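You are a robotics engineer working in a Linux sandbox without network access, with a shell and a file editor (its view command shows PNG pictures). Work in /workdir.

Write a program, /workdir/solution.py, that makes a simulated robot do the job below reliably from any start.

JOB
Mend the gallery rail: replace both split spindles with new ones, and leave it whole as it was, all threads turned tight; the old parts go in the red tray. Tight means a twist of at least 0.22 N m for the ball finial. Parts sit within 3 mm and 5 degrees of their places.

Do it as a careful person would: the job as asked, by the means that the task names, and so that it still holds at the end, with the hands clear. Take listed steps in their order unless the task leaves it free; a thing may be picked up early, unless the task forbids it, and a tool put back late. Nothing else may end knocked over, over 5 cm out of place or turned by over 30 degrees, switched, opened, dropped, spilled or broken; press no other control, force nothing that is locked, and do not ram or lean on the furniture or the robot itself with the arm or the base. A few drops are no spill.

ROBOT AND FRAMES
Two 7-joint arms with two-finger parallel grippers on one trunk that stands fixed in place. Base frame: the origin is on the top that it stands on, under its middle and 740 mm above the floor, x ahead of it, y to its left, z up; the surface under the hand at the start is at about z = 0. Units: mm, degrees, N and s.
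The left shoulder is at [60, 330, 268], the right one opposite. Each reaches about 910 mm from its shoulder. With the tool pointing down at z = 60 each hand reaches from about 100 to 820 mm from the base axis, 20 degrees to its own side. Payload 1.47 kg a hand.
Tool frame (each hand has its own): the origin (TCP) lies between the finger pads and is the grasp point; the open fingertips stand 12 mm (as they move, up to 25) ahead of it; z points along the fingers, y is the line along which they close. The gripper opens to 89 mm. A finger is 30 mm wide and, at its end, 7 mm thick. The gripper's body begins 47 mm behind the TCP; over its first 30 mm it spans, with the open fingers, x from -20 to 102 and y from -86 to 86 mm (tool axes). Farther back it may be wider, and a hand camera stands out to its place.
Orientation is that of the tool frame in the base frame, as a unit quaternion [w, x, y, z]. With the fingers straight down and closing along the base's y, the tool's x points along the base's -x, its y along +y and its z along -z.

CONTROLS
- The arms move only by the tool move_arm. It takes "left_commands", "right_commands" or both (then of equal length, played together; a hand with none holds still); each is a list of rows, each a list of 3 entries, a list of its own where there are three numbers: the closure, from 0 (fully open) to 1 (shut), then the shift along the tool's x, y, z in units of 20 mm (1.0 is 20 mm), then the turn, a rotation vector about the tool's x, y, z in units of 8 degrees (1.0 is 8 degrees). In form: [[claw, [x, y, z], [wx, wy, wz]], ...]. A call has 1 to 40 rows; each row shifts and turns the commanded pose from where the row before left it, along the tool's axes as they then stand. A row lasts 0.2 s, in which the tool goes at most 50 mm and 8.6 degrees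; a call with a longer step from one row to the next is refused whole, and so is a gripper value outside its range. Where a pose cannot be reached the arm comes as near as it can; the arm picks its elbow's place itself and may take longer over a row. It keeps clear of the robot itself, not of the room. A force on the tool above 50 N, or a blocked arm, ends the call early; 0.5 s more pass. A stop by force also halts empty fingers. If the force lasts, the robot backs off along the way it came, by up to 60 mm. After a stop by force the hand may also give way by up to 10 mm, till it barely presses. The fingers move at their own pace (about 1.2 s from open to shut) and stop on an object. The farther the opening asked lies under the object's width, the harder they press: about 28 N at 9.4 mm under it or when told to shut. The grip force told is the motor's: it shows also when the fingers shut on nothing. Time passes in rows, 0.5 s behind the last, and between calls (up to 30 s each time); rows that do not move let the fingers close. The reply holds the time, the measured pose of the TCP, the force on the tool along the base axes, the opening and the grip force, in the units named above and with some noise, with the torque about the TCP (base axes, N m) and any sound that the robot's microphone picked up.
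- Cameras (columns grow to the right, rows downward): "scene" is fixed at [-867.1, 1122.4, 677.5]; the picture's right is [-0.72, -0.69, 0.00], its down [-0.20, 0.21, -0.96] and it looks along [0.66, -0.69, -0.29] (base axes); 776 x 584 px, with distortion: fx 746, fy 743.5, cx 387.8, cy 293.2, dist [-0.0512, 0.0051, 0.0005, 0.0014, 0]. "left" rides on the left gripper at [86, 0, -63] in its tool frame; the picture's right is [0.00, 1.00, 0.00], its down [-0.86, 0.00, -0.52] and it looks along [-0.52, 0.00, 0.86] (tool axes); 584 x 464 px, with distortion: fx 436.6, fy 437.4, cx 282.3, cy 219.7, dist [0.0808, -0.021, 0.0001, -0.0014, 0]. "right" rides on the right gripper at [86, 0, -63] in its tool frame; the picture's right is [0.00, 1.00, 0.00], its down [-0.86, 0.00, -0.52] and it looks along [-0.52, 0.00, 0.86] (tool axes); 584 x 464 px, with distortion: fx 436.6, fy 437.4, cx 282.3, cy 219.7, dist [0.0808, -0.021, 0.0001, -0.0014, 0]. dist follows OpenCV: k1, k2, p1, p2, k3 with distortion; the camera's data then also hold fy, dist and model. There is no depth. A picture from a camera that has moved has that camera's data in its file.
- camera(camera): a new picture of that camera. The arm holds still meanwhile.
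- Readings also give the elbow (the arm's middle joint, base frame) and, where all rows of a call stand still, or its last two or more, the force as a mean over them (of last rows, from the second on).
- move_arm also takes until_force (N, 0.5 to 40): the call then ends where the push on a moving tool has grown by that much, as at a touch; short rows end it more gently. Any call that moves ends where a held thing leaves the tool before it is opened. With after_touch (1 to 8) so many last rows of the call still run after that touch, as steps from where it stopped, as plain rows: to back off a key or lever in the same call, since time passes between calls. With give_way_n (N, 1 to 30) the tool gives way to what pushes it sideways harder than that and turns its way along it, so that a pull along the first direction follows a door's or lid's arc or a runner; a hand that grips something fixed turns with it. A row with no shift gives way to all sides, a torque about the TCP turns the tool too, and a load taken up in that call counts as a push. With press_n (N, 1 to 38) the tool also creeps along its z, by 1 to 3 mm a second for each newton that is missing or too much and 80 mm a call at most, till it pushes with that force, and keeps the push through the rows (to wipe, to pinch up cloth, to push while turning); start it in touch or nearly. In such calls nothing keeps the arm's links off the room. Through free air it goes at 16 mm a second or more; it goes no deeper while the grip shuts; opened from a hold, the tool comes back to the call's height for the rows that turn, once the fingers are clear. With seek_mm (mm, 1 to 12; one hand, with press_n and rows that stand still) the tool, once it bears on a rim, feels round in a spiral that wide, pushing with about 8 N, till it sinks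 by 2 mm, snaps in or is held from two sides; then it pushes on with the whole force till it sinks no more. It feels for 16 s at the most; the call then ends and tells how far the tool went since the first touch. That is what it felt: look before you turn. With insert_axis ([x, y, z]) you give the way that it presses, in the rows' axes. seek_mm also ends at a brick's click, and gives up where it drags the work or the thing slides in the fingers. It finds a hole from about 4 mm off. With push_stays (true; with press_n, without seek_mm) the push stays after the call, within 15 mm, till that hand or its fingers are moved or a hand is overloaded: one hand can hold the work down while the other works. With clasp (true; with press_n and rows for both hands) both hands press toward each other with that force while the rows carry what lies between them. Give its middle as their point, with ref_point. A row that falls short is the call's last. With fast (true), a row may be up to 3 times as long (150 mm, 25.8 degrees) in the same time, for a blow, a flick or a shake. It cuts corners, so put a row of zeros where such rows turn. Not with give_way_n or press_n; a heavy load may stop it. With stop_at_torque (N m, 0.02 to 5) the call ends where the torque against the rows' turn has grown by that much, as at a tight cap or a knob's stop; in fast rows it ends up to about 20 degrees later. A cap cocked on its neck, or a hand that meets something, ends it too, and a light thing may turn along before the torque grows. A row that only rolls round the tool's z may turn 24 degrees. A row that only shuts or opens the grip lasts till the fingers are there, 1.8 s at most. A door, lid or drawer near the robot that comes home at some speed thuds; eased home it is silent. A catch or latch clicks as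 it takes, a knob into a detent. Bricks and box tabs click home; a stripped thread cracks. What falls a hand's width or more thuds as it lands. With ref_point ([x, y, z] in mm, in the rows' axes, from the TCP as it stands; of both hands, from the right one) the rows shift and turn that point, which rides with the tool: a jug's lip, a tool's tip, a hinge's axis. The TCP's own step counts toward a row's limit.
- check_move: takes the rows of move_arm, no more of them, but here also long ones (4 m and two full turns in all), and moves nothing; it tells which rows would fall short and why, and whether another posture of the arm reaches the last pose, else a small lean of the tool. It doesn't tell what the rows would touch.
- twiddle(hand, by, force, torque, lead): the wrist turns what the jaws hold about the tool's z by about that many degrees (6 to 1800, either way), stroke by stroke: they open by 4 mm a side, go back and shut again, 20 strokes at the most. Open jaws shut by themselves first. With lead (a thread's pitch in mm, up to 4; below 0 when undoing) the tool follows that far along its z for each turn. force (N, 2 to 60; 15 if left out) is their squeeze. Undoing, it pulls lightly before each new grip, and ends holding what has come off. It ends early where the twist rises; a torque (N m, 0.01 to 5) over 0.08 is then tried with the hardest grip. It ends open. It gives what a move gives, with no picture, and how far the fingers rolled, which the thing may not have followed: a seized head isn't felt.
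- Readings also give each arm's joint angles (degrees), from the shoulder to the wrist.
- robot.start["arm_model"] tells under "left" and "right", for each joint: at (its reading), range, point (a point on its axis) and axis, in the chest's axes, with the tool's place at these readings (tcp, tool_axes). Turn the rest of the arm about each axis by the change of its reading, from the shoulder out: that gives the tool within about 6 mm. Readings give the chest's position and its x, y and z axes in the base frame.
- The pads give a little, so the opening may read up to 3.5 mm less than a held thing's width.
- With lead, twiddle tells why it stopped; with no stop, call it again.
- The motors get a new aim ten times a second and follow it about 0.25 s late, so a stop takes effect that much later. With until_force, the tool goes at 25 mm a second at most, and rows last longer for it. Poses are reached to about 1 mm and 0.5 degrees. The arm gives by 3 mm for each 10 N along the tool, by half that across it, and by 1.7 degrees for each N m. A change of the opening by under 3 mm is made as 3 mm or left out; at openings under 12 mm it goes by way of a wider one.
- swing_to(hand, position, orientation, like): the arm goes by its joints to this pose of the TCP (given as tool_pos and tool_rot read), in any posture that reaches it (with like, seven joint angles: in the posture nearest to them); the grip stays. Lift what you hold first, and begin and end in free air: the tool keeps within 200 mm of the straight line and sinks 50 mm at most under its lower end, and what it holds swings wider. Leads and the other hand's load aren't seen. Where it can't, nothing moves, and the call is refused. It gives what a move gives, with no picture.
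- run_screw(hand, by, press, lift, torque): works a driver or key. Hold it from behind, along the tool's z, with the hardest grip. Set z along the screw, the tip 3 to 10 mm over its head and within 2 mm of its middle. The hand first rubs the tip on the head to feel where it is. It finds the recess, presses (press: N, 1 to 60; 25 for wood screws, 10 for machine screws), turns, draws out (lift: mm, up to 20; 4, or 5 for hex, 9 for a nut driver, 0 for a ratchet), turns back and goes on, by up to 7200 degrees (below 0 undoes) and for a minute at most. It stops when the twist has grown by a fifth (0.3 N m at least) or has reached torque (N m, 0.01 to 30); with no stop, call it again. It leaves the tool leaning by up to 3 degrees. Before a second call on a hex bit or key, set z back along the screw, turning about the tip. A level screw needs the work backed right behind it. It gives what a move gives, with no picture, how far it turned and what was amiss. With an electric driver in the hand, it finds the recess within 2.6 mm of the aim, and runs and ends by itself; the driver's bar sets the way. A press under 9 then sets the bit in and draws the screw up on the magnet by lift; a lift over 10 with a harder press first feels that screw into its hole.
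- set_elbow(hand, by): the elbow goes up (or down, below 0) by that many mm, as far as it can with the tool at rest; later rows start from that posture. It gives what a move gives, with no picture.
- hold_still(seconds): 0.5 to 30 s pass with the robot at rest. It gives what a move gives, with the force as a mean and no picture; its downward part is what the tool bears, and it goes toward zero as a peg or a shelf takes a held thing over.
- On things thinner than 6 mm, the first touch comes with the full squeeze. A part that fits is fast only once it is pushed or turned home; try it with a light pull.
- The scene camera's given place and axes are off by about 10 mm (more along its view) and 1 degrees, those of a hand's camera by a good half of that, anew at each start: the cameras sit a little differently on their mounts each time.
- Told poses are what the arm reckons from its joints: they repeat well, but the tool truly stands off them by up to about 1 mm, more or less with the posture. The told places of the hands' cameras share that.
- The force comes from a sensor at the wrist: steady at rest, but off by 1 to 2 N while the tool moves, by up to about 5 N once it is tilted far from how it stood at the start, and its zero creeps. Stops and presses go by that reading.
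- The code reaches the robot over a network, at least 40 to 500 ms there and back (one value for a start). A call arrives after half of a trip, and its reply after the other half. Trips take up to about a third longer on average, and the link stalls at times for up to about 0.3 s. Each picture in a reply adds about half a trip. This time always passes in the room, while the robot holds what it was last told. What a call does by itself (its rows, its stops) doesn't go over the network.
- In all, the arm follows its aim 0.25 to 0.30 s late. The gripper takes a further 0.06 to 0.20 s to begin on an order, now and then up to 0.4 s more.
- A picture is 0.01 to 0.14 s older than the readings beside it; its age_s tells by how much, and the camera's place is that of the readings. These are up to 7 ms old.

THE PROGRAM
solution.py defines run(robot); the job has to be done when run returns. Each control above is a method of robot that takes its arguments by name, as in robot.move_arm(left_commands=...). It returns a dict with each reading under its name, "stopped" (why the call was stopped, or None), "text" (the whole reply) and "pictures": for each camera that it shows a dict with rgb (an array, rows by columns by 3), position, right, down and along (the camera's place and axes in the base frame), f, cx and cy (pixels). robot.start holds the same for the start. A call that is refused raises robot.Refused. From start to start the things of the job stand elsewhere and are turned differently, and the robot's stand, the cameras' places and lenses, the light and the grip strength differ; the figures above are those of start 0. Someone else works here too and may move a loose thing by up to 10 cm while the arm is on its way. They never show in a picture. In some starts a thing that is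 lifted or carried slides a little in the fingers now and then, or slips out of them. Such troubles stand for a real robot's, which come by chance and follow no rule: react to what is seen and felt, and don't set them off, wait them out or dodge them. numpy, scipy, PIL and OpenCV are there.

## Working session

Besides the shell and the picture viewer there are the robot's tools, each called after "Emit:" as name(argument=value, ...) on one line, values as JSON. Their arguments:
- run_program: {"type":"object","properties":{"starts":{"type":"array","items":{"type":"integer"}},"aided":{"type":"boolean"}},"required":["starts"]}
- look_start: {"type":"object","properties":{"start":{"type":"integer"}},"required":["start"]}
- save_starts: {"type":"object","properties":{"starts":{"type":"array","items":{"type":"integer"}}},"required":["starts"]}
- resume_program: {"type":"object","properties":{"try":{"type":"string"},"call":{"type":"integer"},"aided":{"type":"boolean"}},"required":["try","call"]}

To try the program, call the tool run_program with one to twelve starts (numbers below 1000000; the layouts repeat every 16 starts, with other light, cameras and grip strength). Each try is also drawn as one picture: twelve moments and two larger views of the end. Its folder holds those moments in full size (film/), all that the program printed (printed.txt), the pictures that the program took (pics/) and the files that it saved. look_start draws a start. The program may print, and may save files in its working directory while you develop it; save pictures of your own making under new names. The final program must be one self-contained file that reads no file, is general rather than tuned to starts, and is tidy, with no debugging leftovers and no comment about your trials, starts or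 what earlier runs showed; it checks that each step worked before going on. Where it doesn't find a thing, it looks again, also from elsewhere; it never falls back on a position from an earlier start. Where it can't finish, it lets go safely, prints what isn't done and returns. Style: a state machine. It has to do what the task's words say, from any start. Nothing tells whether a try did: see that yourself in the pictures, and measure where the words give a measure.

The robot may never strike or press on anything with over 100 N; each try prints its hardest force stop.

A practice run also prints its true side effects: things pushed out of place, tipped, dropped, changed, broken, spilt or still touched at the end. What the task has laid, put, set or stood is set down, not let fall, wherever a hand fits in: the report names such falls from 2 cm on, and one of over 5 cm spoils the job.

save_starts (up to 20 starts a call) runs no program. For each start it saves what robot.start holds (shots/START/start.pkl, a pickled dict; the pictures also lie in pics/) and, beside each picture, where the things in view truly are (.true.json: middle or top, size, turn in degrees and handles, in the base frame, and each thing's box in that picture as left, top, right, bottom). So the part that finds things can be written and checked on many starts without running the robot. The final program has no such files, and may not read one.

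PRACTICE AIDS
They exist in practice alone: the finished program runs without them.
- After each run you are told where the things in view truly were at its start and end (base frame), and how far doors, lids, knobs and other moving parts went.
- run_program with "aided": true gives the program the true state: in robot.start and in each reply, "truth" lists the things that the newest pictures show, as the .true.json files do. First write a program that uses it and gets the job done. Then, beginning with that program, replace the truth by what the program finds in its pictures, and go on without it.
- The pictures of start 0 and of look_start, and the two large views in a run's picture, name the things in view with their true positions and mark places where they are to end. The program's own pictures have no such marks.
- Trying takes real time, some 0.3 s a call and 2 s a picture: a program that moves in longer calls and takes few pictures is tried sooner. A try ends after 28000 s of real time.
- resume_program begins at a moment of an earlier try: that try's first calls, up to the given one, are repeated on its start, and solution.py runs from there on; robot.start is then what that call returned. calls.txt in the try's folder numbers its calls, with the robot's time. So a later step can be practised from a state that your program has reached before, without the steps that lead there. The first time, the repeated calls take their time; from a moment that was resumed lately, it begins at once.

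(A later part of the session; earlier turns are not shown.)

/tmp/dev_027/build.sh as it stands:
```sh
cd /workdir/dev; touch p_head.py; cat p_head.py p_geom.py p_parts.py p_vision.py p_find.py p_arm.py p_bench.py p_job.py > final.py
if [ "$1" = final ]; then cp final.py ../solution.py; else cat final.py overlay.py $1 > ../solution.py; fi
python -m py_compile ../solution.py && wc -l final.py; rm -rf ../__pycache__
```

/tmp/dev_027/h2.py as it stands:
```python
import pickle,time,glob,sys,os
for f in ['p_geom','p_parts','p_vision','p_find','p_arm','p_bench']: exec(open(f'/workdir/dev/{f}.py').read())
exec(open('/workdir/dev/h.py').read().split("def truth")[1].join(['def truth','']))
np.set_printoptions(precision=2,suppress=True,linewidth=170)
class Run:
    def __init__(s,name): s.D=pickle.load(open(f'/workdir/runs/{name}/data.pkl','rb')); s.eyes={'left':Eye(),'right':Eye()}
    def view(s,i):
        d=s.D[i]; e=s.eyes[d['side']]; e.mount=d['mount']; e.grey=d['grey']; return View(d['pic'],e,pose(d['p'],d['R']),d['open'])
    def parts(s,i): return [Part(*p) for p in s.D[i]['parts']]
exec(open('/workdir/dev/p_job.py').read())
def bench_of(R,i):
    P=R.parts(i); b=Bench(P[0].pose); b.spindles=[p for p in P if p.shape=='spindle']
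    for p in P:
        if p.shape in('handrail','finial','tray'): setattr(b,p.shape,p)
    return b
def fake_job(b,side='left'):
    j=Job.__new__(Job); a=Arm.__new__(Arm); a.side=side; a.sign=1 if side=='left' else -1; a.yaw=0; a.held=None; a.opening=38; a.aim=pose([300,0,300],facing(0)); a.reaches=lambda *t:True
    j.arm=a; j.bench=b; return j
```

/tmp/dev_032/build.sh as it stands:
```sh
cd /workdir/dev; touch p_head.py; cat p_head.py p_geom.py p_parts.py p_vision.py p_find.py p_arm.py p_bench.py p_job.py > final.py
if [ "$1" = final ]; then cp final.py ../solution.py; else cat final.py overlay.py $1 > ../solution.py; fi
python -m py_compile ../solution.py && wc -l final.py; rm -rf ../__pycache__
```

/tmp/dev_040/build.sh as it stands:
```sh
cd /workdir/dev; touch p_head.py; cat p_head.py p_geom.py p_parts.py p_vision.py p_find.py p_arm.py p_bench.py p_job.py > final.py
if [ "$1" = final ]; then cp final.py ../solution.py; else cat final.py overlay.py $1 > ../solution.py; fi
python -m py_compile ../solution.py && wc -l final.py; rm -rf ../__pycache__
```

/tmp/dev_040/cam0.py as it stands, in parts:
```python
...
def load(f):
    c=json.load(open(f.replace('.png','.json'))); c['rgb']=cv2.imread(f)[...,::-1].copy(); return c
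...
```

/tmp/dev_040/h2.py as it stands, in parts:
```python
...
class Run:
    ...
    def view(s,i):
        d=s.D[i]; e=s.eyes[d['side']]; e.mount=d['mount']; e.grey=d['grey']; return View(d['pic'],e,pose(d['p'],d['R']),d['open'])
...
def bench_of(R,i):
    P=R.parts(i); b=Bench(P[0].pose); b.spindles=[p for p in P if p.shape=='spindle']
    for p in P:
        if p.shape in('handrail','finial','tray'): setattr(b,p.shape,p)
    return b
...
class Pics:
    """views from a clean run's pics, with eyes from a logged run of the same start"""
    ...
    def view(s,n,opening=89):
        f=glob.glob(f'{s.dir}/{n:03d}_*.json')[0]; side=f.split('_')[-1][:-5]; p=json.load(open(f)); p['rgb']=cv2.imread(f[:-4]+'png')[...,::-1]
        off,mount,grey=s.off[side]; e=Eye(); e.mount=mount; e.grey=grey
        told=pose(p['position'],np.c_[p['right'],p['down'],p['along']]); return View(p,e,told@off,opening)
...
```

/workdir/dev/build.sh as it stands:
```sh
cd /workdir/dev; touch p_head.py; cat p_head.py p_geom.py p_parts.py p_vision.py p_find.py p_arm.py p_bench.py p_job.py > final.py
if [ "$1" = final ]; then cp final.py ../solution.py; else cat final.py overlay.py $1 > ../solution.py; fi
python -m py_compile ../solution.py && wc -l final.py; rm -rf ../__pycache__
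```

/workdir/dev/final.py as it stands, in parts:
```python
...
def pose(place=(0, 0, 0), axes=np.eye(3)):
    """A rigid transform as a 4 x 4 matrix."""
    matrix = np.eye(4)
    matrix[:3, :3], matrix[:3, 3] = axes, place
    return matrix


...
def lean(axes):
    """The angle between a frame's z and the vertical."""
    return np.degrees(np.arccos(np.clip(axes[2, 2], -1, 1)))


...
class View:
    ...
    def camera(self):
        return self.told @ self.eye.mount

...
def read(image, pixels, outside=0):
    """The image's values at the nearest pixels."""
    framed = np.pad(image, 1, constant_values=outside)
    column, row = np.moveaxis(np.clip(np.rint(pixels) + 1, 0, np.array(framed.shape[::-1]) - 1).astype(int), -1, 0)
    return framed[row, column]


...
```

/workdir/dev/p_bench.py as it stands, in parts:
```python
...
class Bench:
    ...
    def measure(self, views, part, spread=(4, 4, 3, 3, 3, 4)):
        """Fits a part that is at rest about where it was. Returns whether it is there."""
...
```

Emit:
run_program(starts=[304,305,306,307,308,309,310,311,312,313,314,315], aided=false)

```text
start 304: the program ran to its end; ended at 898 s after 389 calls; force stops 0; side effects: none; picture: runs/043_start304/film.png
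truly, at the start (base frame, mm): turned spindle middle [205.0, 140.0, 67.0], turned -90.0 degrees; turned spindle middle [242.0, 303.0, 65.0], turned -90.0 degrees; turned spindle middle [205.0, 30.0, 67.0], turned -90.0 degrees; turned spindle middle [205.0, -135.0, 67.0], turned -90.0 degrees; handrail middle [205.0, -25.0, 122.0], turned -90.0 degrees; ball finial middle [205.0, -25.0, 157.0], turned -90.0 degrees; split spindle middle [205.0, 85.0, 67.0], turned -90.0 degrees; split spindle middle [205.0, -80.0, 67.0], turned -90.0 degrees; rail leaflet middle [522.0, -345.0, 133.0], turned -79.0 degrees; red tray middle [275.0, -345.0, 20.0], turned -90.0 degrees; gallery rail base middle [205.0, -25.0, 72.0], turned -90.0 degrees
truly, at the end (base frame, mm): turned spindle middle [205.0, 140.0, 67.0], turned -90.0 degrees; turned spindle middle [205.0, -80.0, 67.0], turned -90.0 degrees; turned spindle middle [205.0, 30.0, 67.0], turned -90.0 degrees; turned spindle middle [205.0, 85.0, 67.0], turned -90.0 degrees; turned spindle middle [205.0, -135.0, 67.0], turned -90.0 degrees; turned spindle middle [205.0, -190.0, 67.0], turned -90.0 degrees; handrail middle [205.0, -25.0, 122.0], turned -90.0 degrees; ball finial middle [205.0, -25.0, 157.0], turned -85.0 degrees; split spindle middle [279.0, -322.0, 15.0], turned 89.0 degrees; split spindle middle [282.0, -366.0, 15.0], turned 90.0 degrees; scrap tray top [275.0, -345.0, 4.0], turned -90.0 degrees; rail leaflet middle [522.0, -345.0, 133.0], turned -79.0 degrees; red tray middle [275.0, -345.0, 20.0], turned -90.0 degrees
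truly, parts that move: near roller conveyor number twenty-seven roller turns from 0 (shut) to 360 (open) degrees: 0 at the start, 0 to 0 on the way, 0 at the end
The rail is mended.

start 305: the program ran to its end; ended at 987 s after 425 calls; force stops 0; side effects: none; picture: runs/043_start305/film.png
truly, at the start (base frame, mm): turned spindle middle [205.0, 140.0, 67.0], turned -90.0 degrees; turned spindle middle [242.0, 303.0, 65.0], turned -90.0 degrees; turned spindle middle [205.0, 30.0, 67.0], turned -90.0 degrees; turned spindle middle [242.0, 247.0, 65.0], turned -90.0 degrees; turned spindle middle [205.0, -135.0, 67.0], turned -90.0 degrees; turned spindle middle [205.0, -190.0, 67.0], turned -90.0 degrees; handrail middle [205.0, -25.0, 122.0], turned -90.0 degrees; ball finial middle [205.0, -25.0, 157.0], turned -90.0 degrees; split spindle middle [205.0, 85.0, 67.0], turned -90.0 degrees; split spindle middle [205.0, -80.0, 67.0], turned -90.0 degrees; scrap tray top [275.0, -345.0, 4.0], turned -90.0 degrees; rail leaflet middle [529.0, -299.0, 133.0], turned -94.0 degrees; red tray middle [275.0, -345.0, 20.0], turned -90.0 degrees; gallery rail base middle [205.0, -25.0, 72.0], turned -90.0 degrees
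truly, at the end (base frame, mm): turned spindle middle [206.0, 140.0, 67.0], turned -90.0 degrees; turned spindle middle [205.0, -80.0, 67.0], turned -90.0 degrees; turned spindle middle [205.0, 30.0, 67.0], turned -90.0 degrees; turned spindle middle [206.0, 85.0, 67.0], turned -91.0 degrees; turned spindle middle [205.0, -135.0, 67.0], turned -90.0 degrees; turned spindle middle [204.0, -190.0, 67.0], turned -90.0 degrees; handrail middle [206.0, -26.0, 122.0], turned -90.0 degrees; ball finial middle [205.0, -25.0, 157.0], turned -68.0 degrees; split spindle middle [280.0, -315.0, 15.0], turned 89.0 degrees; split spindle middle [283.0, -364.0, 15.0], turned 90.0 degrees; scrap tray top [275.0, -345.0, 4.0], turned -90.0 degrees; red tray middle [275.0, -345.0, 20.0], turned -90.0 degrees; rail leaflet middle [529.0, -299.0, 133.0], turned -94.0 degrees
truly, parts that move: near roller conveyor number twenty-seven roller turns from 0 (shut) to 360 (open) degrees: 0 at the start, 0 to 0 on the way, 0 at the end
PARK: the handrail slipped out of the left hand
The rail is mended.

start 306: the program ran to its end; ended at 1012 s after 389 calls; force stops 0; side effects: none; picture: runs/043_start306/film.png
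truly, at the start (base frame, mm): turned spindle middle [205.0, 240.0, 67.0], turned -90.0 degrees; turned spindle middle [242.0, 403.0, 65.0], turned -90.0 degrees; turned spindle middle [205.0, 130.0, 67.0], turned -90.0 degrees; turned spindle middle [242.0, 347.0, 65.0], turned -90.0 degrees; turned spindle middle [205.0, -35.0, 67.0], turned -90.0 degrees; turned spindle middle [205.0, -90.0, 67.0], turned -90.0 degrees; handrail middle [205.0, 75.0, 122.0], turned -90.0 degrees; ball finial middle [205.0, 75.0, 157.0], turned -90.0 degrees; split spindle middle [205.0, 185.0, 67.0], turned -90.0 degrees; split spindle middle [205.0, 20.0, 67.0], turned -90.0 degrees; scrap tray top [275.0, -245.0, 4.0], turned -90.0 degrees; rail leaflet middle [602.0, -294.0, 133.0], turned -94.0 degrees; gallery rail base middle [205.0, 75.0, 72.0], turned -90.0 degrees; red tray middle [275.0, -245.0, 20.0], turned -90.0 degrees
truly, at the end (base frame, mm): turned spindle middle [205.0, 240.0, 67.0], turned -90.0 degrees; turned spindle middle [205.0, 20.0, 67.0], turned -90.0 degrees; turned spindle middle [205.0, 130.0, 67.0], turned -90.0 degrees; turned spindle middle [205.0, 185.0, 67.0], turned -74.0 degrees; turned spindle middle [205.0, -35.0, 67.0], turned -90.0 degrees; turned spindle middle [205.0, -90.0, 67.0], turned -90.0 degrees; handrail middle [205.0, 75.0, 122.0], turned -90.0 degrees; ball finial middle [205.0, 75.0, 157.0], turned -47.0 degrees; split spindle middle [279.0, -224.0, 15.0], turned 92.0 degrees; split spindle middle [281.0, -262.0, 15.0], turned 88.0 degrees; scrap tray top [275.0, -245.0, 4.0], turned -90.0 degrees; red tray middle [275.0, -245.0, 20.0], turned -90.0 degrees
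truly, parts that move: near roller conveyor number twenty-seven roller turns from 0 (shut) to 360 (open) degrees: 0 at the start, 0 to 0 on the way, 0 at the end
The rail is mended.

start 307: the program ran to its end; ended at 944 s after 377 calls; force stops 0; side effects: none; picture: runs/043_start307/film.png
truly, at the start (base frame, mm): turned spindle middle [205.0, 240.0, 67.0], turned -90.0 degrees; turned spindle middle [242.0, 403.0, 65.0], turned -90.0 degrees; turned spindle middle [205.0, 130.0, 67.0], turned -90.0 degrees; turned spindle middle [242.0, 347.0, 65.0], turned -90.0 degrees; turned spindle middle [205.0, -35.0, 67.0], turned -90.0 degrees; turned spindle middle [205.0, -90.0, 67.0], turned -90.0 degrees; handrail middle [205.0, 75.0, 122.0], turned -90.0 degrees; ball finial middle [205.0, 75.0, 157.0], turned -90.0 degrees; split spindle middle [205.0, 185.0, 67.0], turned -90.0 degrees; split spindle middle [205.0, 20.0, 67.0], turned -90.0 degrees; scrap tray top [275.0, -245.0, 4.0], turned -90.0 degrees; rail leaflet middle [557.0, -134.0, 133.0], turned -88.0 degrees; gallery rail base middle [205.0, 75.0, 72.0], turned -90.0 degrees
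truly, at the end (base frame, mm): turned spindle middle [205.0, 240.0, 67.0], turned -90.0 degrees; turned spindle middle [205.0, 20.0, 67.0], turned -90.0 degrees; turned spindle middle [205.0, 130.0, 67.0], turned -90.0 degrees; turned spindle middle [205.0, 185.0, 67.0], turned -91.0 degrees; turned spindle middle [205.0, -35.0, 67.0], turned -90.0 degrees; turned spindle middle [205.0, -90.0, 67.0], turned -90.0 degrees; handrail middle [205.0, 75.0, 122.0], turned -90.0 degrees; ball finial middle [205.0, 75.0, 157.0], turned -49.0 degrees; split spindle middle [285.0, -233.0, 15.0], turned 90.0 degrees; split spindle middle [280.0, -267.0, 15.0], turned 91.0 degrees; scrap tray top [275.0, -245.0, 4.0], turned -90.0 degrees; red tray middle [275.0, -245.0, 20.0], turned -90.0 degrees
truly, parts that move: near roller conveyor number twenty-seven roller turns from 0 (shut) to 360 (open) degrees: 0 at the start, 0 to 0 on the way, 0 at the end
The rail is mended.

start 308: the program ran to its end; ended at 1120 s after 458 calls; force stops 0; side effects: none; picture: runs/043_start308/film.png
truly, at the start (base frame, mm): turned spindle middle [205.0, 240.0, 67.0], turned -90.0 degrees; turned spindle middle [242.0, 403.0, 65.0], turned -90.0 degrees; turned spindle middle [205.0, 130.0, 67.0], turned -90.0 degrees; turned spindle middle [242.0, 347.0, 65.0], turned -90.0 degrees; turned spindle middle [205.0, -35.0, 67.0], turned -90.0 degrees; turned spindle middle [205.0, -90.0, 67.0], turned -90.0 degrees; handrail middle [205.0, 75.0, 122.0], turned -90.0 degrees; ball finial middle [205.0, 75.0, 157.0], turned -90.0 degrees; split spindle middle [205.0, 185.0, 67.0], turned -90.0 degrees; split spindle middle [205.0, 20.0, 67.0], turned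 -90.0 degrees; rail leaflet middle [551.0, -217.0, 133.0], turned -107.0 degrees; red tray middle [275.0, -245.0, 20.0], turned -90.0 degrees; gallery rail base middle [205.0, 75.0, 72.0], turned -90.0 degrees
truly, at the end (base frame, mm): turned spindle middle [205.0, 241.0, 67.0], turned -90.0 degrees; turned spindle middle [206.0, 21.0, 67.0], turned -90.0 degrees; turned spindle middle [205.0, 131.0, 67.0], turned -90.0 degrees; turned spindle middle [205.0, 186.0, 67.0], turned -89.0 degrees; turned spindle middle [206.0, -34.0, 67.0], turned -90.0 degrees; turned spindle middle [206.0, -90.0, 67.0], turned -90.0 degrees; handrail middle [205.0, 75.0, 122.0], turned -90.0 degrees; ball finial middle [205.0, 75.0, 157.0], turned -58.0 degrees; split spindle middle [279.0, -234.0, 15.0], turned 90.0 degrees; split spindle middle [283.0, -264.0, 15.0], turned 91.0 degrees; scrap tray top [274.0, -245.0, 4.0], turned -90.0 degrees; red tray middle [274.0, -245.0, 20.0], turned -90.0 degrees
truly, parts that move: near roller conveyor number twenty-seven roller turns from 0 (shut) to 360 (open) degrees: 0 at the start, 0 to 0 on the way, 0 at the end
SEAT_HANDRAIL: the handrail slipped out of the left hand
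The rail is mended.

start 309: the program ran to its end; ended at 1101 s after 538 calls; force stops 0; side effects: none; picture: runs/043_start309/film.png
truly, at the start (base frame, mm): turned spindle middle [205.0, 240.0, 67.0], turned -90.0 degrees; turned spindle middle [242.0, 403.0, 65.0], turned -90.0 degrees; turned spindle middle [205.0, 130.0, 67.0], turned -90.0 degrees; turned spindle middle [242.0, 347.0, 65.0], turned -90.0 degrees; turned spindle middle [205.0, -35.0, 67.0], turned -90.0 degrees; turned spindle middle [205.0, -90.0, 67.0], turned -90.0 degrees; handrail middle [205.0, 75.0, 122.0], turned -90.0 degrees; ball finial middle [205.0, 75.0, 157.0], turned -90.0 degrees; split spindle middle [205.0, 185.0, 67.0], turned -90.0 degrees; split spindle middle [205.0, 20.0, 67.0], turned -90.0 degrees; scrap tray top [275.0, -245.0, 4.0], turned -90.0 degrees; gallery rail base middle [205.0, 75.0, 72.0], turned -90.0 degrees; rail leaflet middle [556.0, -185.0, 133.0], turned -92.0 degrees; red tray middle [275.0, -245.0, 20.0], turned -90.0 degrees
truly, at the end (base frame, mm): turned spindle middle [205.0, 241.0, 67.0], turned -90.0 degrees; turned spindle middle [206.0, 20.0, 67.0], turned -105.0 degrees; turned spindle middle [205.0, 131.0, 67.0], turned -90.0 degrees; turned spindle middle [206.0, 185.0, 67.0], turned -90.0 degrees; turned spindle middle [205.0, -34.0, 67.0], turned -90.0 degrees; turned spindle middle [205.0, -89.0, 67.0], turned -90.0 degrees; handrail middle [205.0, 76.0, 122.0], turned -90.0 degrees; ball finial middle [205.0, 76.0, 157.0], turned -77.0 degrees; split spindle middle [283.0, -218.0, 15.0], turned 89.0 degrees; split spindle middle [283.0, -269.0, 15.0], turned 89.0 degrees; scrap tray top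 [275.0, -245.0, 4.0], turned -90.0 degrees; red tray middle [275.0, -245.0, 20.0], turned -90.0 degrees
truly, parts that move: near roller conveyor number twenty-seven roller turns from 0 (shut) to 360 (open) degrees: 0 at the start, 0 to 0 on the way, 0 at the end
SEAT_SPINDLE: the spindle slipped out of the left hand
SEAT_HANDRAIL: the handrail slipped out of the left hand
The rail is mended.

start 310: the program ran to its end; ended at 956 s after 409 calls; force stops 0; side effects: none; picture: runs/043_start310/film.png
truly, at the start (base frame, mm): turned spindle middle [205.0, 240.0, 67.0], turned -90.0 degrees; turned spindle middle [242.0, 403.0, 65.0], turned -90.0 degrees; turned spindle middle [205.0, 130.0, 67.0], turned -90.0 degrees; turned spindle middle [242.0, 347.0, 65.0], turned -90.0 degrees; turned spindle middle [205.0, -35.0, 67.0], turned -90.0 degrees; turned spindle middle [205.0, -90.0, 67.0], turned -90.0 degrees; handrail middle [205.0, 75.0, 122.0], turned -90.0 degrees; ball finial middle [205.0, 75.0, 157.0], turned -90.0 degrees; split spindle middle [205.0, 185.0, 67.0], turned -90.0 degrees; split spindle middle [205.0, 20.0, 67.0], turned -90.0 degrees; scrap tray top [275.0, -245.0, 4.0], turned -90.0 degrees; rail leaflet middle [598.0, -138.0, 133.0], turned -81.0 degrees; red tray middle [275.0, -245.0, 20.0], turned -90.0 degrees; gallery rail base middle [205.0, 75.0, 72.0], turned -90.0 degrees
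truly, at the end (base frame, mm): turned spindle middle [206.0, 241.0, 67.0], turned -91.0 degrees; turned spindle middle [205.0, 20.0, 67.0], turned -90.0 degrees; turned spindle middle [205.0, 130.0, 67.0], turned -90.0 degrees; turned spindle middle [206.0, 186.0, 67.0], turned -90.0 degrees; turned spindle middle [205.0, -35.0, 67.0], turned -90.0 degrees; turned spindle middle [205.0, -90.0, 67.0], turned -90.0 degrees; handrail middle [205.0, 76.0, 122.0], turned -90.0 degrees; ball finial middle [205.0, 75.0, 157.0], turned -70.0 degrees; split spindle middle [283.0, -223.0, 15.0], turned 90.0 degrees; split spindle middle [281.0, -271.0, 15.0], turned 90.0 degrees; scrap tray top [275.0, -245.0, 4.0], turned -90.0 degrees; red tray middle [275.0, -245.0, 20.0], turned -90.0 degrees
truly, parts that move: near roller conveyor number twenty-seven roller turns from 0 (shut) to 360 (open) degrees: 0 at the start, 0 to 0 on the way, 0 at the end
The rail is mended.

start 311: the program ran to its end; ended at 1215 s after 525 calls; force stops 0; side effects: none; picture: runs/043_start311/film.png
truly, at the start (base frame, mm): turned spindle middle [205.0, 240.0, 67.0], turned -90.0 degrees; turned spindle middle [242.0, 403.0, 65.0], turned -90.0 degrees; turned spindle middle [205.0, 130.0, 67.0], turned -90.0 degrees; turned spindle middle [242.0, 347.0, 65.0], turned -90.0 degrees; turned spindle middle [205.0, -35.0, 67.0], turned -90.0 degrees; turned spindle middle [205.0, -90.0, 67.0], turned -90.0 degrees; handrail middle [205.0, 75.0, 122.0], turned -90.0 degrees; ball finial middle [205.0, 75.0, 157.0], turned -90.0 degrees; split spindle middle [205.0, 185.0, 67.0], turned -90.0 degrees; split spindle middle [205.0, 20.0, 67.0], turned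 -90.0 degrees; scrap tray top [275.0, -245.0, 4.0], turned -90.0 degrees; gallery rail base middle [205.0, 75.0, 72.0], turned -90.0 degrees; red tray middle [275.0, -245.0, 20.0], turned -90.0 degrees; rail leaflet middle [507.0, -283.0, 133.0], turned -96.0 degrees
truly, at the end (base frame, mm): turned spindle middle [205.0, 241.0, 67.0], turned -90.0 degrees; turned spindle middle [205.0, 21.0, 67.0], turned -90.0 degrees; turned spindle middle [205.0, 130.0, 67.0], turned -90.0 degrees; turned spindle middle [205.0, 185.0, 67.0], turned -90.0 degrees; turned spindle middle [205.0, -35.0, 67.0], turned -90.0 degrees; turned spindle middle [205.0, -90.0, 67.0], turned -90.0 degrees; handrail middle [205.0, 75.0, 122.0], turned -90.0 degrees; ball finial middle [205.0, 75.0, 157.0], turned -86.0 degrees; split spindle middle [284.0, -220.0, 15.0], turned 91.0 degrees; split spindle middle [280.0, -265.0, 15.0], turned 89.0 degrees; scrap tray top [275.0, -245.0, 4.0], turned -90.0 degrees; rail leaflet middle [507.0, -283.0, 133.0], turned -96.0 degrees; red tray middle [275.0, -245.0, 20.0], turned -90.0 degrees
truly, parts that move: near roller conveyor number twenty-seven roller turns from 0 (shut) to 360 (open) degrees: 0 at the start, 0 to 0 on the way, 0 at the end
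GRASP: something is in the way of the spindle
SEAT_HANDRAIL: the handrail does not go home
The rail is mended.

start 312: the program ran to its end; ended at 881 s after 378 calls; force stops 0; side effects: none; picture: runs/043_start312/film.png
truly, at the start (base frame, mm): turned spindle middle [205.0, 190.0, 67.0], turned -90.0 degrees; turned spindle middle [242.0, 353.0, 65.0], turned -90.0 degrees; turned spindle middle [205.0, 80.0, 67.0], turned -90.0 degrees; turned spindle middle [242.0, 297.0, 65.0], turned -90.0 degrees; turned spindle middle [205.0, -85.0, 67.0], turned -90.0 degrees; turned spindle middle [205.0, -140.0, 67.0], turned -90.0 degrees; handrail middle [205.0, 25.0, 122.0], turned -90.0 degrees; ball finial middle [205.0, 25.0, 157.0], turned -90.0 degrees; split spindle middle [205.0, 135.0, 67.0], turned -90.0 degrees; split spindle middle [205.0, -30.0, 67.0], turned -90.0 degrees; scrap tray top [275.0, -295.0, 4.0], turned -90.0 degrees; rail leaflet middle [528.0, -320.0, 133.0], turned -97.0 degrees; red tray middle [275.0, -295.0, 20.0], turned -90.0 degrees; gallery rail base middle [205.0, 25.0, 72.0], turned -90.0 degrees
truly, at the end (base frame, mm): turned spindle middle [205.0, 190.0, 67.0], turned -90.0 degrees; turned spindle middle [205.0, -31.0, 67.0], turned -90.0 degrees; turned spindle middle [205.0, 79.0, 67.0], turned -90.0 degrees; turned spindle middle [205.0, 134.0, 67.0], turned -90.0 degrees; turned spindle middle [205.0, -85.0, 67.0], turned -90.0 degrees; turned spindle middle [205.0, -141.0, 67.0], turned -90.0 degrees; handrail middle [204.0, 24.0, 122.0], turned -90.0 degrees; ball finial middle [205.0, 25.0, 157.0], turned -47.0 degrees; split spindle middle [283.0, -282.0, 15.0], turned 88.0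 degrees; split spindle middle [281.0, -319.0, 15.0], turned 90.0 degrees; scrap tray top [276.0, -296.0, 4.0], turned -90.0 degrees; rail leaflet middle [528.0, -320.0, 133.0], turned -97.0 degrees; red tray middle [276.0, -296.0, 20.0], turned -90.0 degrees
truly, parts that move: near roller conveyor number twenty-seven roller turns from 0 (shut) to 360 (open) degrees: 0 at the start, 0 to 0 on the way, 0 at the end
The rail is mended.

start 313: the program ran to its end; ended at 900 s after 382 calls; force stops 0; side effects: none; picture: runs/043_start313/film.png
truly, at the start (base frame, mm): turned spindle middle [205.0, 240.0, 67.0], turned -90.0 degrees; turned spindle middle [242.0, 403.0, 65.0], turned -90.0 degrees; turned spindle middle [205.0, 130.0, 67.0], turned -90.0 degrees; turned spindle middle [242.0, 347.0, 65.0], turned -90.0 degrees; turned spindle middle [205.0, -35.0, 67.0], turned -90.0 degrees; turned spindle middle [205.0, -90.0, 67.0], turned -90.0 degrees; handrail middle [205.0, 75.0, 122.0], turned -90.0 degrees; ball finial middle [205.0, 75.0, 157.0], turned -90.0 degrees; split spindle middle [205.0, 185.0, 67.0], turned -90.0 degrees; split spindle middle [205.0, 20.0, 67.0], turned -90.0 degrees; scrap tray top [275.0, -245.0, 4.0], turned -90.0 degrees; rail leaflet middle [562.0, -180.0, 133.0], turned -108.0 degrees; red tray middle [275.0, -245.0, 20.0], turned -90.0 degrees; gallery rail base middle [205.0, 75.0, 72.0], turned -90.0 degrees
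truly, at the end (base frame, mm): turned spindle middle [205.0, 241.0, 67.0], turned -90.0 degrees; turned spindle middle [206.0, 21.0, 67.0], turned -90.0 degrees; turned spindle middle [205.0, 131.0, 67.0], turned -90.0 degrees; turned spindle middle [205.0, 186.0, 67.0], turned -90.0 degrees; turned spindle middle [205.0, -34.0, 67.0], turned -90.0 degrees; turned spindle middle [205.0, -90.0, 67.0], turned -90.0 degrees; handrail middle [205.0, 75.0, 122.0], turned -90.0 degrees; ball finial middle [205.0, 75.0, 157.0], turned -47.0 degrees; split spindle middle [281.0, -214.0, 15.0], turned 91.0 degrees; split spindle middle [285.0, -280.0, 15.0], turned 86.0 degrees; scrap tray top [275.0, -245.0, 4.0], turned -90.0 degrees; red tray middle [275.0, -245.0, 20.0], turned -90.0 degrees
truly, parts that move: near roller conveyor number twenty-seven roller turns from 0 (shut) to 360 (open) degrees: 0 at the start, 0 to 0 on the way, 0 at the end
The rail is mended.

start 314: the program ran to its end; ended at 995 s after 382 calls; force stops 0; side effects: none; picture: runs/043_start314/film.png
truly, at the start (base frame, mm): turned spindle middle [205.0, 240.0, 67.0], turned -90.0 degrees; turned spindle middle [242.0, 403.0, 65.0], turned -90.0 degrees; turned spindle middle [205.0, 130.0, 67.0], turned -90.0 degrees; turned spindle middle [242.0, 347.0, 65.0], turned -90.0 degrees; turned spindle middle [205.0, -35.0, 67.0], turned -90.0 degrees; turned spindle middle [205.0, -90.0, 67.0], turned -90.0 degrees; handrail middle [205.0, 75.0, 122.0], turned -90.0 degrees; ball finial middle [205.0, 75.0, 157.0], turned -90.0 degrees; split spindle middle [205.0, 185.0, 67.0], turned -90.0 degrees; split spindle middle [205.0, 20.0, 67.0], turned -90.0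 degrees; scrap tray top [275.0, -245.0, 4.0], turned -90.0 degrees; rail leaflet middle [561.0, -86.0, 133.0], turned -93.0 degrees; gallery rail base middle [205.0, 75.0, 72.0], turned -90.0 degrees; red tray middle [275.0, -245.0, 20.0], turned -90.0 degrees
truly, at the end (base frame, mm): turned spindle middle [205.0, 241.0, 67.0], turned -90.0 degrees; turned spindle middle [205.0, 21.0, 67.0], turned -90.0 degrees; turned spindle middle [205.0, 130.0, 67.0], turned -90.0 degrees; turned spindle middle [206.0, 185.0, 67.0], turned -90.0 degrees; turned spindle middle [205.0, -34.0, 67.0], turned -90.0 degrees; turned spindle middle [205.0, -89.0, 67.0], turned -90.0 degrees; handrail middle [205.0, 76.0, 122.0], turned -90.0 degrees; ball finial middle [205.0, 75.0, 157.0], turned -73.0 degrees; split spindle middle [280.0, -230.0, 15.0], turned 88.0 degrees; split spindle middle [282.0, -267.0, 15.0], turned 91.0 degrees; scrap tray top [275.0, -245.0, 4.0], turned -90.0 degrees; red tray middle [275.0, -245.0, 20.0], turned -90.0 degrees
truly, parts that move: near roller conveyor number twenty-seven roller turns from 0 (shut) to 360 (open) degrees: 0 at the start, 0 to 0 on the way, 0 at the end
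The rail is mended.

start 315: the program ran to its end; ended at 1068 s after 522 calls; force stops 0; side effects: none; picture: runs/043_start315/film.png
truly, at the start (base frame, mm): turned spindle middle [205.0, 240.0, 67.0], turned -90.0 degrees; turned spindle middle [205.0, 130.0, 67.0], turned -90.0 degrees; turned spindle middle [242.0, 347.0, 65.0], turned -90.0 degrees; turned spindle middle [205.0, -35.0, 67.0], turned -90.0 degrees; turned spindle middle [205.0, -90.0, 67.0], turned -90.0 degrees; handrail middle [205.0, 75.0, 122.0], turned -90.0 degrees; ball finial middle [205.0, 75.0, 157.0], turned -90.0 degrees; split spindle middle [205.0, 185.0, 67.0], turned -90.0 degrees; split spindle middle [205.0, 20.0, 67.0], turned -90.0 degrees; gallery rail base middle [205.0, 75.0, 72.0], turned -90.0 degrees; red tray middle [275.0, -245.0, 20.0], turned -90.0 degrees; rail leaflet middle [614.0, -265.0, 133.0], turned -90.0 degrees
truly, at the end (base frame, mm): turned spindle middle [206.0, 240.0, 67.0], turned -90.0 degrees; turned spindle middle [205.0, 20.0, 67.0], turned -90.0 degrees; turned spindle middle [205.0, 130.0, 67.0], turned -90.0 degrees; turned spindle middle [206.0, 185.0, 67.0], turned -79.0 degrees; turned spindle middle [205.0, -35.0, 67.0], turned -90.0 degrees; turned spindle middle [204.0, -90.0, 67.0], turned -90.0 degrees; handrail middle [205.0, 75.0, 122.0], turned -90.0 degrees; ball finial middle [205.0, 75.0, 157.0], turned -97.0 degrees; split spindle middle [280.0, -223.0, 15.0], turned 89.0 degrees; split spindle middle [276.0, -266.0, 15.0], turned 91.0 degrees; scrap tray top [274.0, -245.0, 4.0], turned -90.0 degrees; red tray middle [274.0, -245.0, 20.0], turned -90.0 degrees
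truly, parts that move: near roller conveyor number twenty-seven roller turns from 0 (shut) to 360 (open) degrees: 0 at the start, 0 to 0 on the way, 0 at the end
DISCARD: the spindle slipped out of the right hand
LIFT: the handrail slipped out of the left hand
The rail is mended.
```

```bash
cd /workdir && cp dev/cand_043.py dev/good_043.py; ls runs/043_start311 | head; wc -l runs/043_start311/calls.txt; sed -n 1,3p runs/043_start311/calls.txt | cut -c1-250; grep -n -i "stop" runs/043_start311/calls.txt | cut -c1-230 | head -50
```

```text
calls.txt
film
film.png
pics
printed.txt
solution.py
525 runs/043_start311/calls.txt
1 1.2 s move_arm
2 5.0 s swing_to
3 6.1 s move_arm
```

View /workdir/runs/043_start311/film.png

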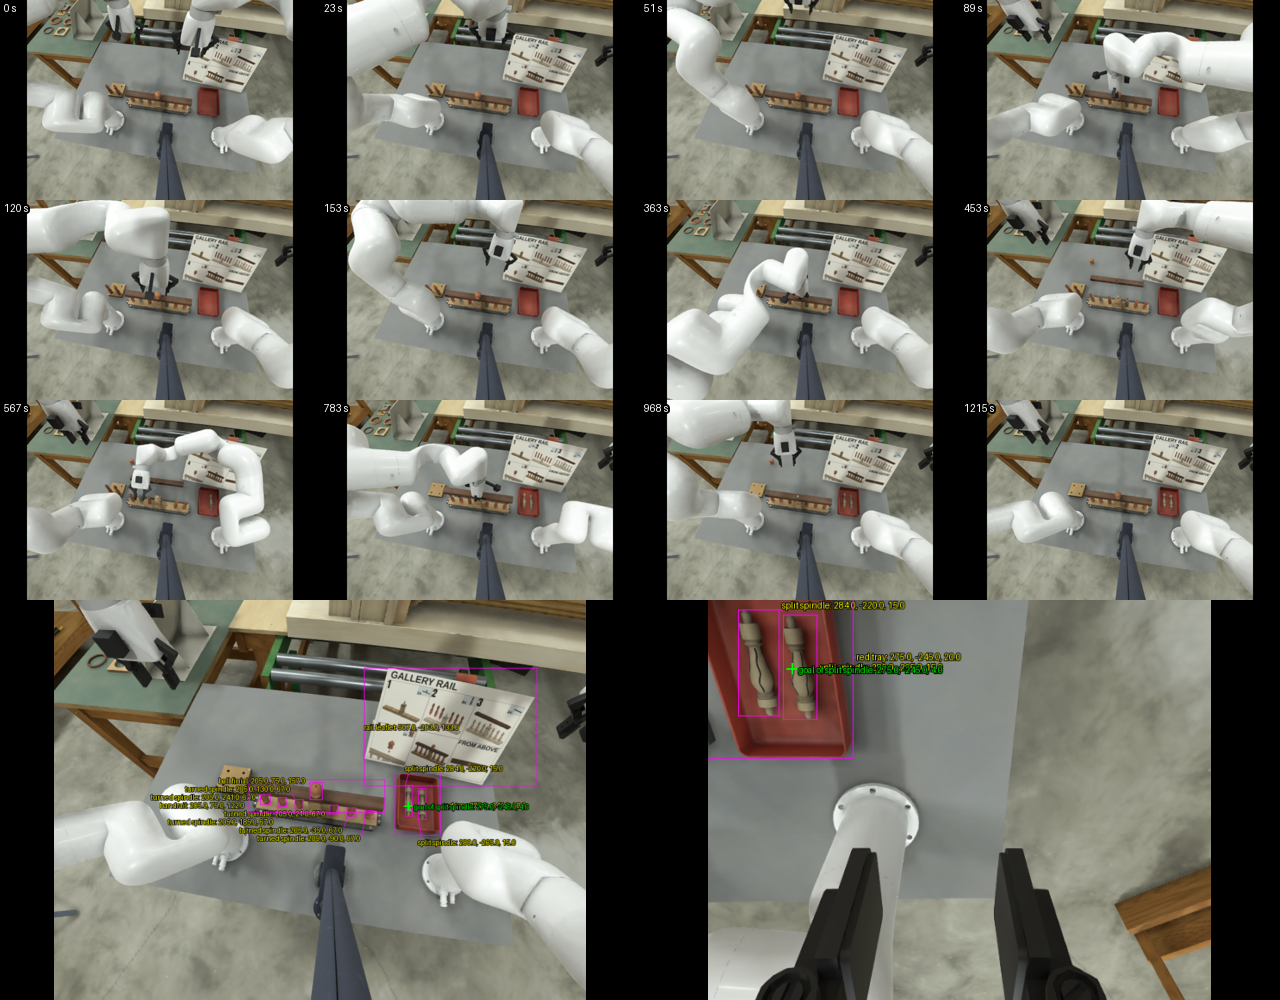

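```bash
cd /workdir && sh dev/build.sh
```

```text
1558 final.py
```

Emit:
run_program(starts=[311], aided=true)

```text
start 311: the program ran to its end; ended at 974 s after 384 calls; force stops 0; side effects: none; picture: runs/044_start311/film.png
truly, at the start (base frame, mm): turned spindle middle [205.0, 240.0, 67.0], turned -90.0 degrees; turned spindle middle [242.0, 403.0, 65.0], turned -90.0 degrees; turned spindle middle [205.0, 130.0, 67.0], turned -90.0 degrees; turned spindle middle [242.0, 347.0, 65.0], turned -90.0 degrees; turned spindle middle [205.0, -35.0, 67.0], turned -90.0 degrees; turned spindle middle [205.0, -90.0, 67.0], turned -90.0 degrees; handrail middle [205.0, 75.0, 122.0], turned -90.0 degrees; ball finial middle [205.0, 75.0, 157.0], turned -90.0 degrees; split spindle middle [205.0, 185.0, 67.0], turned -90.0 degrees; split spindle middle [205.0, 20.0, 67.0], turned -90.0 degrees; scrap tray top [275.0, -245.0, 4.0], turned -90.0 degrees; gallery rail base middle [205.0, 75.0, 72.0], turned -90.0 degrees; red tray middle [275.0, -245.0, 20.0], turned -90.0 degrees; rail leaflet middle [507.0, -283.0, 133.0], turned -96.0 degrees
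truly, at the end (base frame, mm): turned spindle middle [205.0, 240.0, 67.0], turned -90.0 degrees; turned spindle middle [205.0, 21.0, 67.0], turned -90.0 degrees; turned spindle middle [205.0, 130.0, 67.0], turned -90.0 degrees; turned spindle middle [205.0, 185.0, 67.0], turned -90.0 degrees; turned spindle middle [205.0, -34.0, 67.0], turned -90.0 degrees; turned spindle middle [205.0, -89.0, 67.0], turned -90.0 degrees; handrail middle [205.0, 75.0, 122.0], turned -90.0 degrees; ball finial middle [205.0, 75.0, 157.0], turned -144.0 degrees; split spindle middle [284.0, -224.0, 15.0], turned 89.0 degrees; split spindle middle [282.0, -261.0, 15.0], turned 90.0 degrees; scrap tray top [275.0, -246.0, 4.0], turned -90.0 degrees; rail leaflet middle [507.0, -283.0, 133.0], turned -96.0 degrees; red tray middle [275.0, -246.0, 20.0], turned -90.0 degrees
truly, parts that move: near roller conveyor number twenty-seven roller turns from 0 (shut) to 360 (open) degrees: 0 at the start, 0 to 0 on the way, 0 at the end
The rail is mended.
```

```bash
cd /workdir && python - <<'E'
import glob,json,numpy as np
from scipy.spatial.transform import Rotation
fs=sorted(glob.glob('runs/043_start311/pics/*.json')); print(len(fs), list(json.load(open(fs[10])).keys()))
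calls=[l.split() for l in open('runs/043_start311/calls.txt')]
cams=[c for c in calls if c[3]=='camera']; print(len(cams))
fs=[f for f in fs if not f.split('/')[-1].startswith('000')]
for f,c in zip(fs,cams):
    p=json.load(open(f)); R=np.c_[p['right'],p['down'],p['along']]@np.array([[0,1,0],[-.857,0,-.515],[-.515,0,.857]])
    t=np.array(p['position'])-R@[86,0,-63]
    if 440<float(c[1])<990: print(f.split('/')[-1][:5],c[0],c[1],t.round(1),R[:,2].round(2),end=' | ' if int(f.split('/')[-1][:3])%2 else '\n')
E
```

```text
121 ['position', 'right', 'down', 'along', 'f', 'cx', 'cy', 'fy', 'dist', 'model', 'age_s']
118
190_r 161 446.2 [337.2 152.6 254.9] [-0.28 -0.07 -0.96]
193_r 164 449.4 [338.7   2.4 253.8] [-0.28  0.08 -0.96] | 199_r 169 456.0 [198.6  22.8 229.9] [ 0.28  0.   -0.96] | 202_r 172 461.0 [256.2  21.6 135.5] [-0.82  0.   -0.57]
215_r 184 482.3 [336.1 153.2 253.2] [-0.28 -0.07 -0.96] | 218_r 187 485.5 [337.2   2.4 253.4] [-0.28  0.08 -0.96]
223_r 192 491.1 [198.1  24.4 229.2] [ 0.27 -0.07 -0.96] | 226_r 195 495.9 [253.5   8.4 134.8] [-0.79  0.21 -0.57]
232_r 201 505.1 [206.3  22.  100.8] [-0.79  0.21 -0.57]
240_r 208 522.8 [ 306.3 -266.4  144.4] [-0.38  0.01 -0.92]
251_r 218 539.6 [ 267.5 -264.9  201. ] [-0.28  0.   -0.96] | 254_r 221 546.6 [336.2 153.5 253.3] [-0.28 -0.08 -0.96]
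257_r 224 549.7 [336.5   2.4 253.3] [-0.28  0.08 -0.96] | 262_r 229 555.6 [197.6 189.2 229. ] [ 0.28  0.   -0.96]
265_r 232 560.3 [255.5 187.8 135.3] [-0.82 -0.   -0.57] | 272_r 238 569.2 [205.9 187.5 101.4] [-0.82 -0.   -0.57]
278_r 244 585.0 [ 309.7 -220.7  142.2] [-0.39 -0.   -0.92]
289_r 254 601.8 [ 270.2 -222.4  200.8] [-0.28  0.01 -0.96] | 292_r 257 608.8 [337.3 153.1 254.5] [-0.28 -0.07 -0.96]
295_r 260 612.1 [337.4   3.  254.1] [-0.28  0.08 -0.96] | 300_l 265 622.1 [337.1 152.8 252.9] [-0.28 -0.08 -0.96]
303_l 268 625.3 [337.9   1.4 253.2] [-0.28  0.07 -0.96] | 309_l 273 632.6 [246.2 347.4 263.6] [ 0.28  0.   -0.96] | 312_l 276 636.4 [263.9 347.3 154.2] [-0.34  0.   -0.94]
318_l 282 645.3 [243.9 347.9  98.1] [-0.34 -0.   -0.94]
322_l 286 651.4 [281.9 185.5 131.6] [-0.34 -0.   -0.94]
324_l 288 656.1 [206.9 185.4 131.7] [-0.34 -0.   -0.94]
327_l 291 662.4 [206.9 185.7 100.1] [-0.34 -0.01 -0.94] | 334_l 297 670.0 [339.4 151.9 253.5] [-0.28 -0.08 -0.96]
337_l 300 673.2 [339.4  -0.5 253.7] [-0.28  0.07 -0.96] | 342_l 305 680.0 [245.3 402.9 263.8] [ 0.27  0.   -0.96]
345_l 308 683.9 [263.6 402.8 154.5] [-0.34  0.   -0.94] | 351_l 314 692.7 [243.  402.6  97.5] [-0.34 -0.01 -0.94] | 355_l 318 700.2 [281.2  20.7 130.8] [-0.34 -0.   -0.94] | 358_l 320 704.9 [206.8  20.5 131.4] [-0.34 -0.   -0.94]
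361_l 323 711.0 [206.3  20.   99.6] [-0.34  0.   -0.94] | 367_l 329 718.6 [338.3 151.3 253.3] [-0.28 -0.08 -0.96] | 370_l 332 721.7 [339.4  -0.5 253.6] [-0.28  0.08 -0.96]
375_l 337 728.9 [387.7 123.3 153.9] [-0.   -0.27 -0.96] | 377_l 339 731.0 [388.3 115.7  86.6] [ 0.  0. -1.] | 383_l 345 739.8 [388.  113.8  29.5] [ 0.  0. -1.] | 389_l 350 748.3 [206.7  75.  189.3] [ 0.  0. -1.] | 392_l 353 756.6 [206.7  74.2 141.5] [ 0.  0. -1.]
396_l 357 763.1 [206.5  75.1 187.6] [ 0.  0. -1.]
399_l 360 771.1 [206.7  74.1 141.3] [ 0.  0. -1.] | 403_l 364 781.3 [207.1  74.3 188.3] [ 0.  0. -1.] | 407_l 367 785.2 [207.2  75.3 172.7] [ 0.  0. -1.] | 411_l 371 795.4 [206.6  75.5 188.7] [-0. -0. -1.] | 414_l 374 799.6 [206.8  74.5 171.8] [ 0.01 -0.   -1.  ]
421_l 381 813.2 [386.4 115.3  56.2] [ 0.  0. -1.] | 427_l 387 821.7 [385.8 115.2  79.3] [ 0.  0. -1.] | 431_l 390 827.1 [338.8 152.3 253.3] [-0.28 -0.08 -0.96] | 434_l 393 830.3 [339.1   1.  253.8] [-0.28  0.07 -0.96]
442_l 401 846.8 [190.9  99.  378.9] [ 0.28  0.   -0.96]
445_l 404 850.6 [360.7 319.2 380. ] [ 0.28  0.   -0.96] | 448_l 407 854.5 [360.1  39.9 379.1] [ 0.28  0.   -0.96]
451_l 410 858.8 [579.8 118.9 380.3] [ 0.28  0.   -0.96] | 454_l 413 863.7 [541.4 419.5 379.5] [ 0.28  0.   -0.96]
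461_r 419 871.9 [187.7 -99.3 378.7] [ 0.28  0.   -0.96] | 464_r 422 875.7 [ 357.7 -319.5  378.4] [ 0.28  0.   -0.96]
467_r 425 879.7 [358.1 -39.  379.3] [ 0.28 -0.   -0.96] | 470_r 428 883.1 [ 578.2 -119.   378.6] [ 0.28 -0.   -0.96]
474_r 432 888.4 [ 537.7 -417.3  379. ] [ 0.28 -0.   -0.96]
479_l 437 900.6 [431.7 151.1 247.1] [ 0.03  0.05 -1.  ] | 483_l 441 906.4 [508.5  92.7 228. ] [-0.15 -0.01 -0.99] | 486_l 444 910.3 [431.   32.5 246.4] [ 0.03 -0.04 -1.  ]
490_l 447 919.5 [340.3 151.5 254.2] [-0.28 -0.07 -0.96]
493_l 450 922.6 [341.4   0.6 254.1] [-0.28  0.07 -0.96] | 498_l 455 930.8 [386.5 124.6 152.7] [ 0.01 -0.28 -0.96]
500_l 457 932.8 [386.9 116.3  85.7] [-0.  0. -1.]
506_l 463 941.5 [387.6 117.7  25.3] [ 0.01  0.   -1.  ]
511_l 468 950.3 [207.1  75.6 186.9] [ 0.  0. -1.] | 514_l 471 958.6 [206.9  75.9 137.7] [ 0.  0. -1.]
521_l 477 968.5 [340.1 152.  253.7] [-0.28 -0.07 -0.96] | 524_l 480 971.5 [340.6   0.6 253.1] [-0.28  0.08 -0.96]
529_l 485 979.5 [519.5 334.5 154.5] [ 0.28  0.   -0.96] | 531_l 487 981.6 [527.8 334.8  86.8] [-0. -0. -1.] | 
```

```bash
cd /workdir && sed -n 170,178p runs/043_start311/calls.txt; cat > solution.py <<'E'
def run(robot):
    s = robot.start
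    print(s['text'][:900])
    robot.camera(camera='scene'); robot.camera(camera='right')
E
cat > dev/g23.py <<'E'
exec(open('/workdir/dev/h2.py').read())
P=Pics('043_start311','044_start311'); R=P.R
i=[k for k,e in enumerate(R.D) if e['tag']=='GRASP' and e['side']=='left' and abs(e['p'][2]-86)<4 and e['p'][0]<450][-1]
b=bench_of(R,i); h=b.handrail; print(h.place, R.D[i]['p'], [t['centre'] for t in R.D[i]['truth'] if t['name']=='handrail'])
views=[P.view(375,59),P.view(377,59)]
for dz in (0,2,4):
    h.pose=pose([388,115,dz]); print(b.measure(views,h), h.place, lean(h.pose))
ims=[]
for v in views+[P.view(383,None),P.view(392,None)]:
    ims.append(v.rgb[...,::-1].astype(np.uint8))
cv2.imwrite('view/m.png',np.vstack([np.hstack(ims[:2]),np.hstack(ims[2:])]))
E
python dev/g23.py
```

```text
170 458.9 s move_arm
171 460.6 s move_arm
172 461.0 s camera
173 461.8 s check_move
174 462.9 s move_arm
175 464.4 s move_arm
176 467.0 s move_arm
177 468.1 s move_arm
178 470.1 s move_arm
[385.52 115.36   0.44] [385.5 115.   85.6] [[385.0, 115.0, 10.0]]
True [386.95 115.56   0.91] 0.0
True [386.93 114.49   2.53] 0.0
True [386.92 114.45   2.61] 0.0
```

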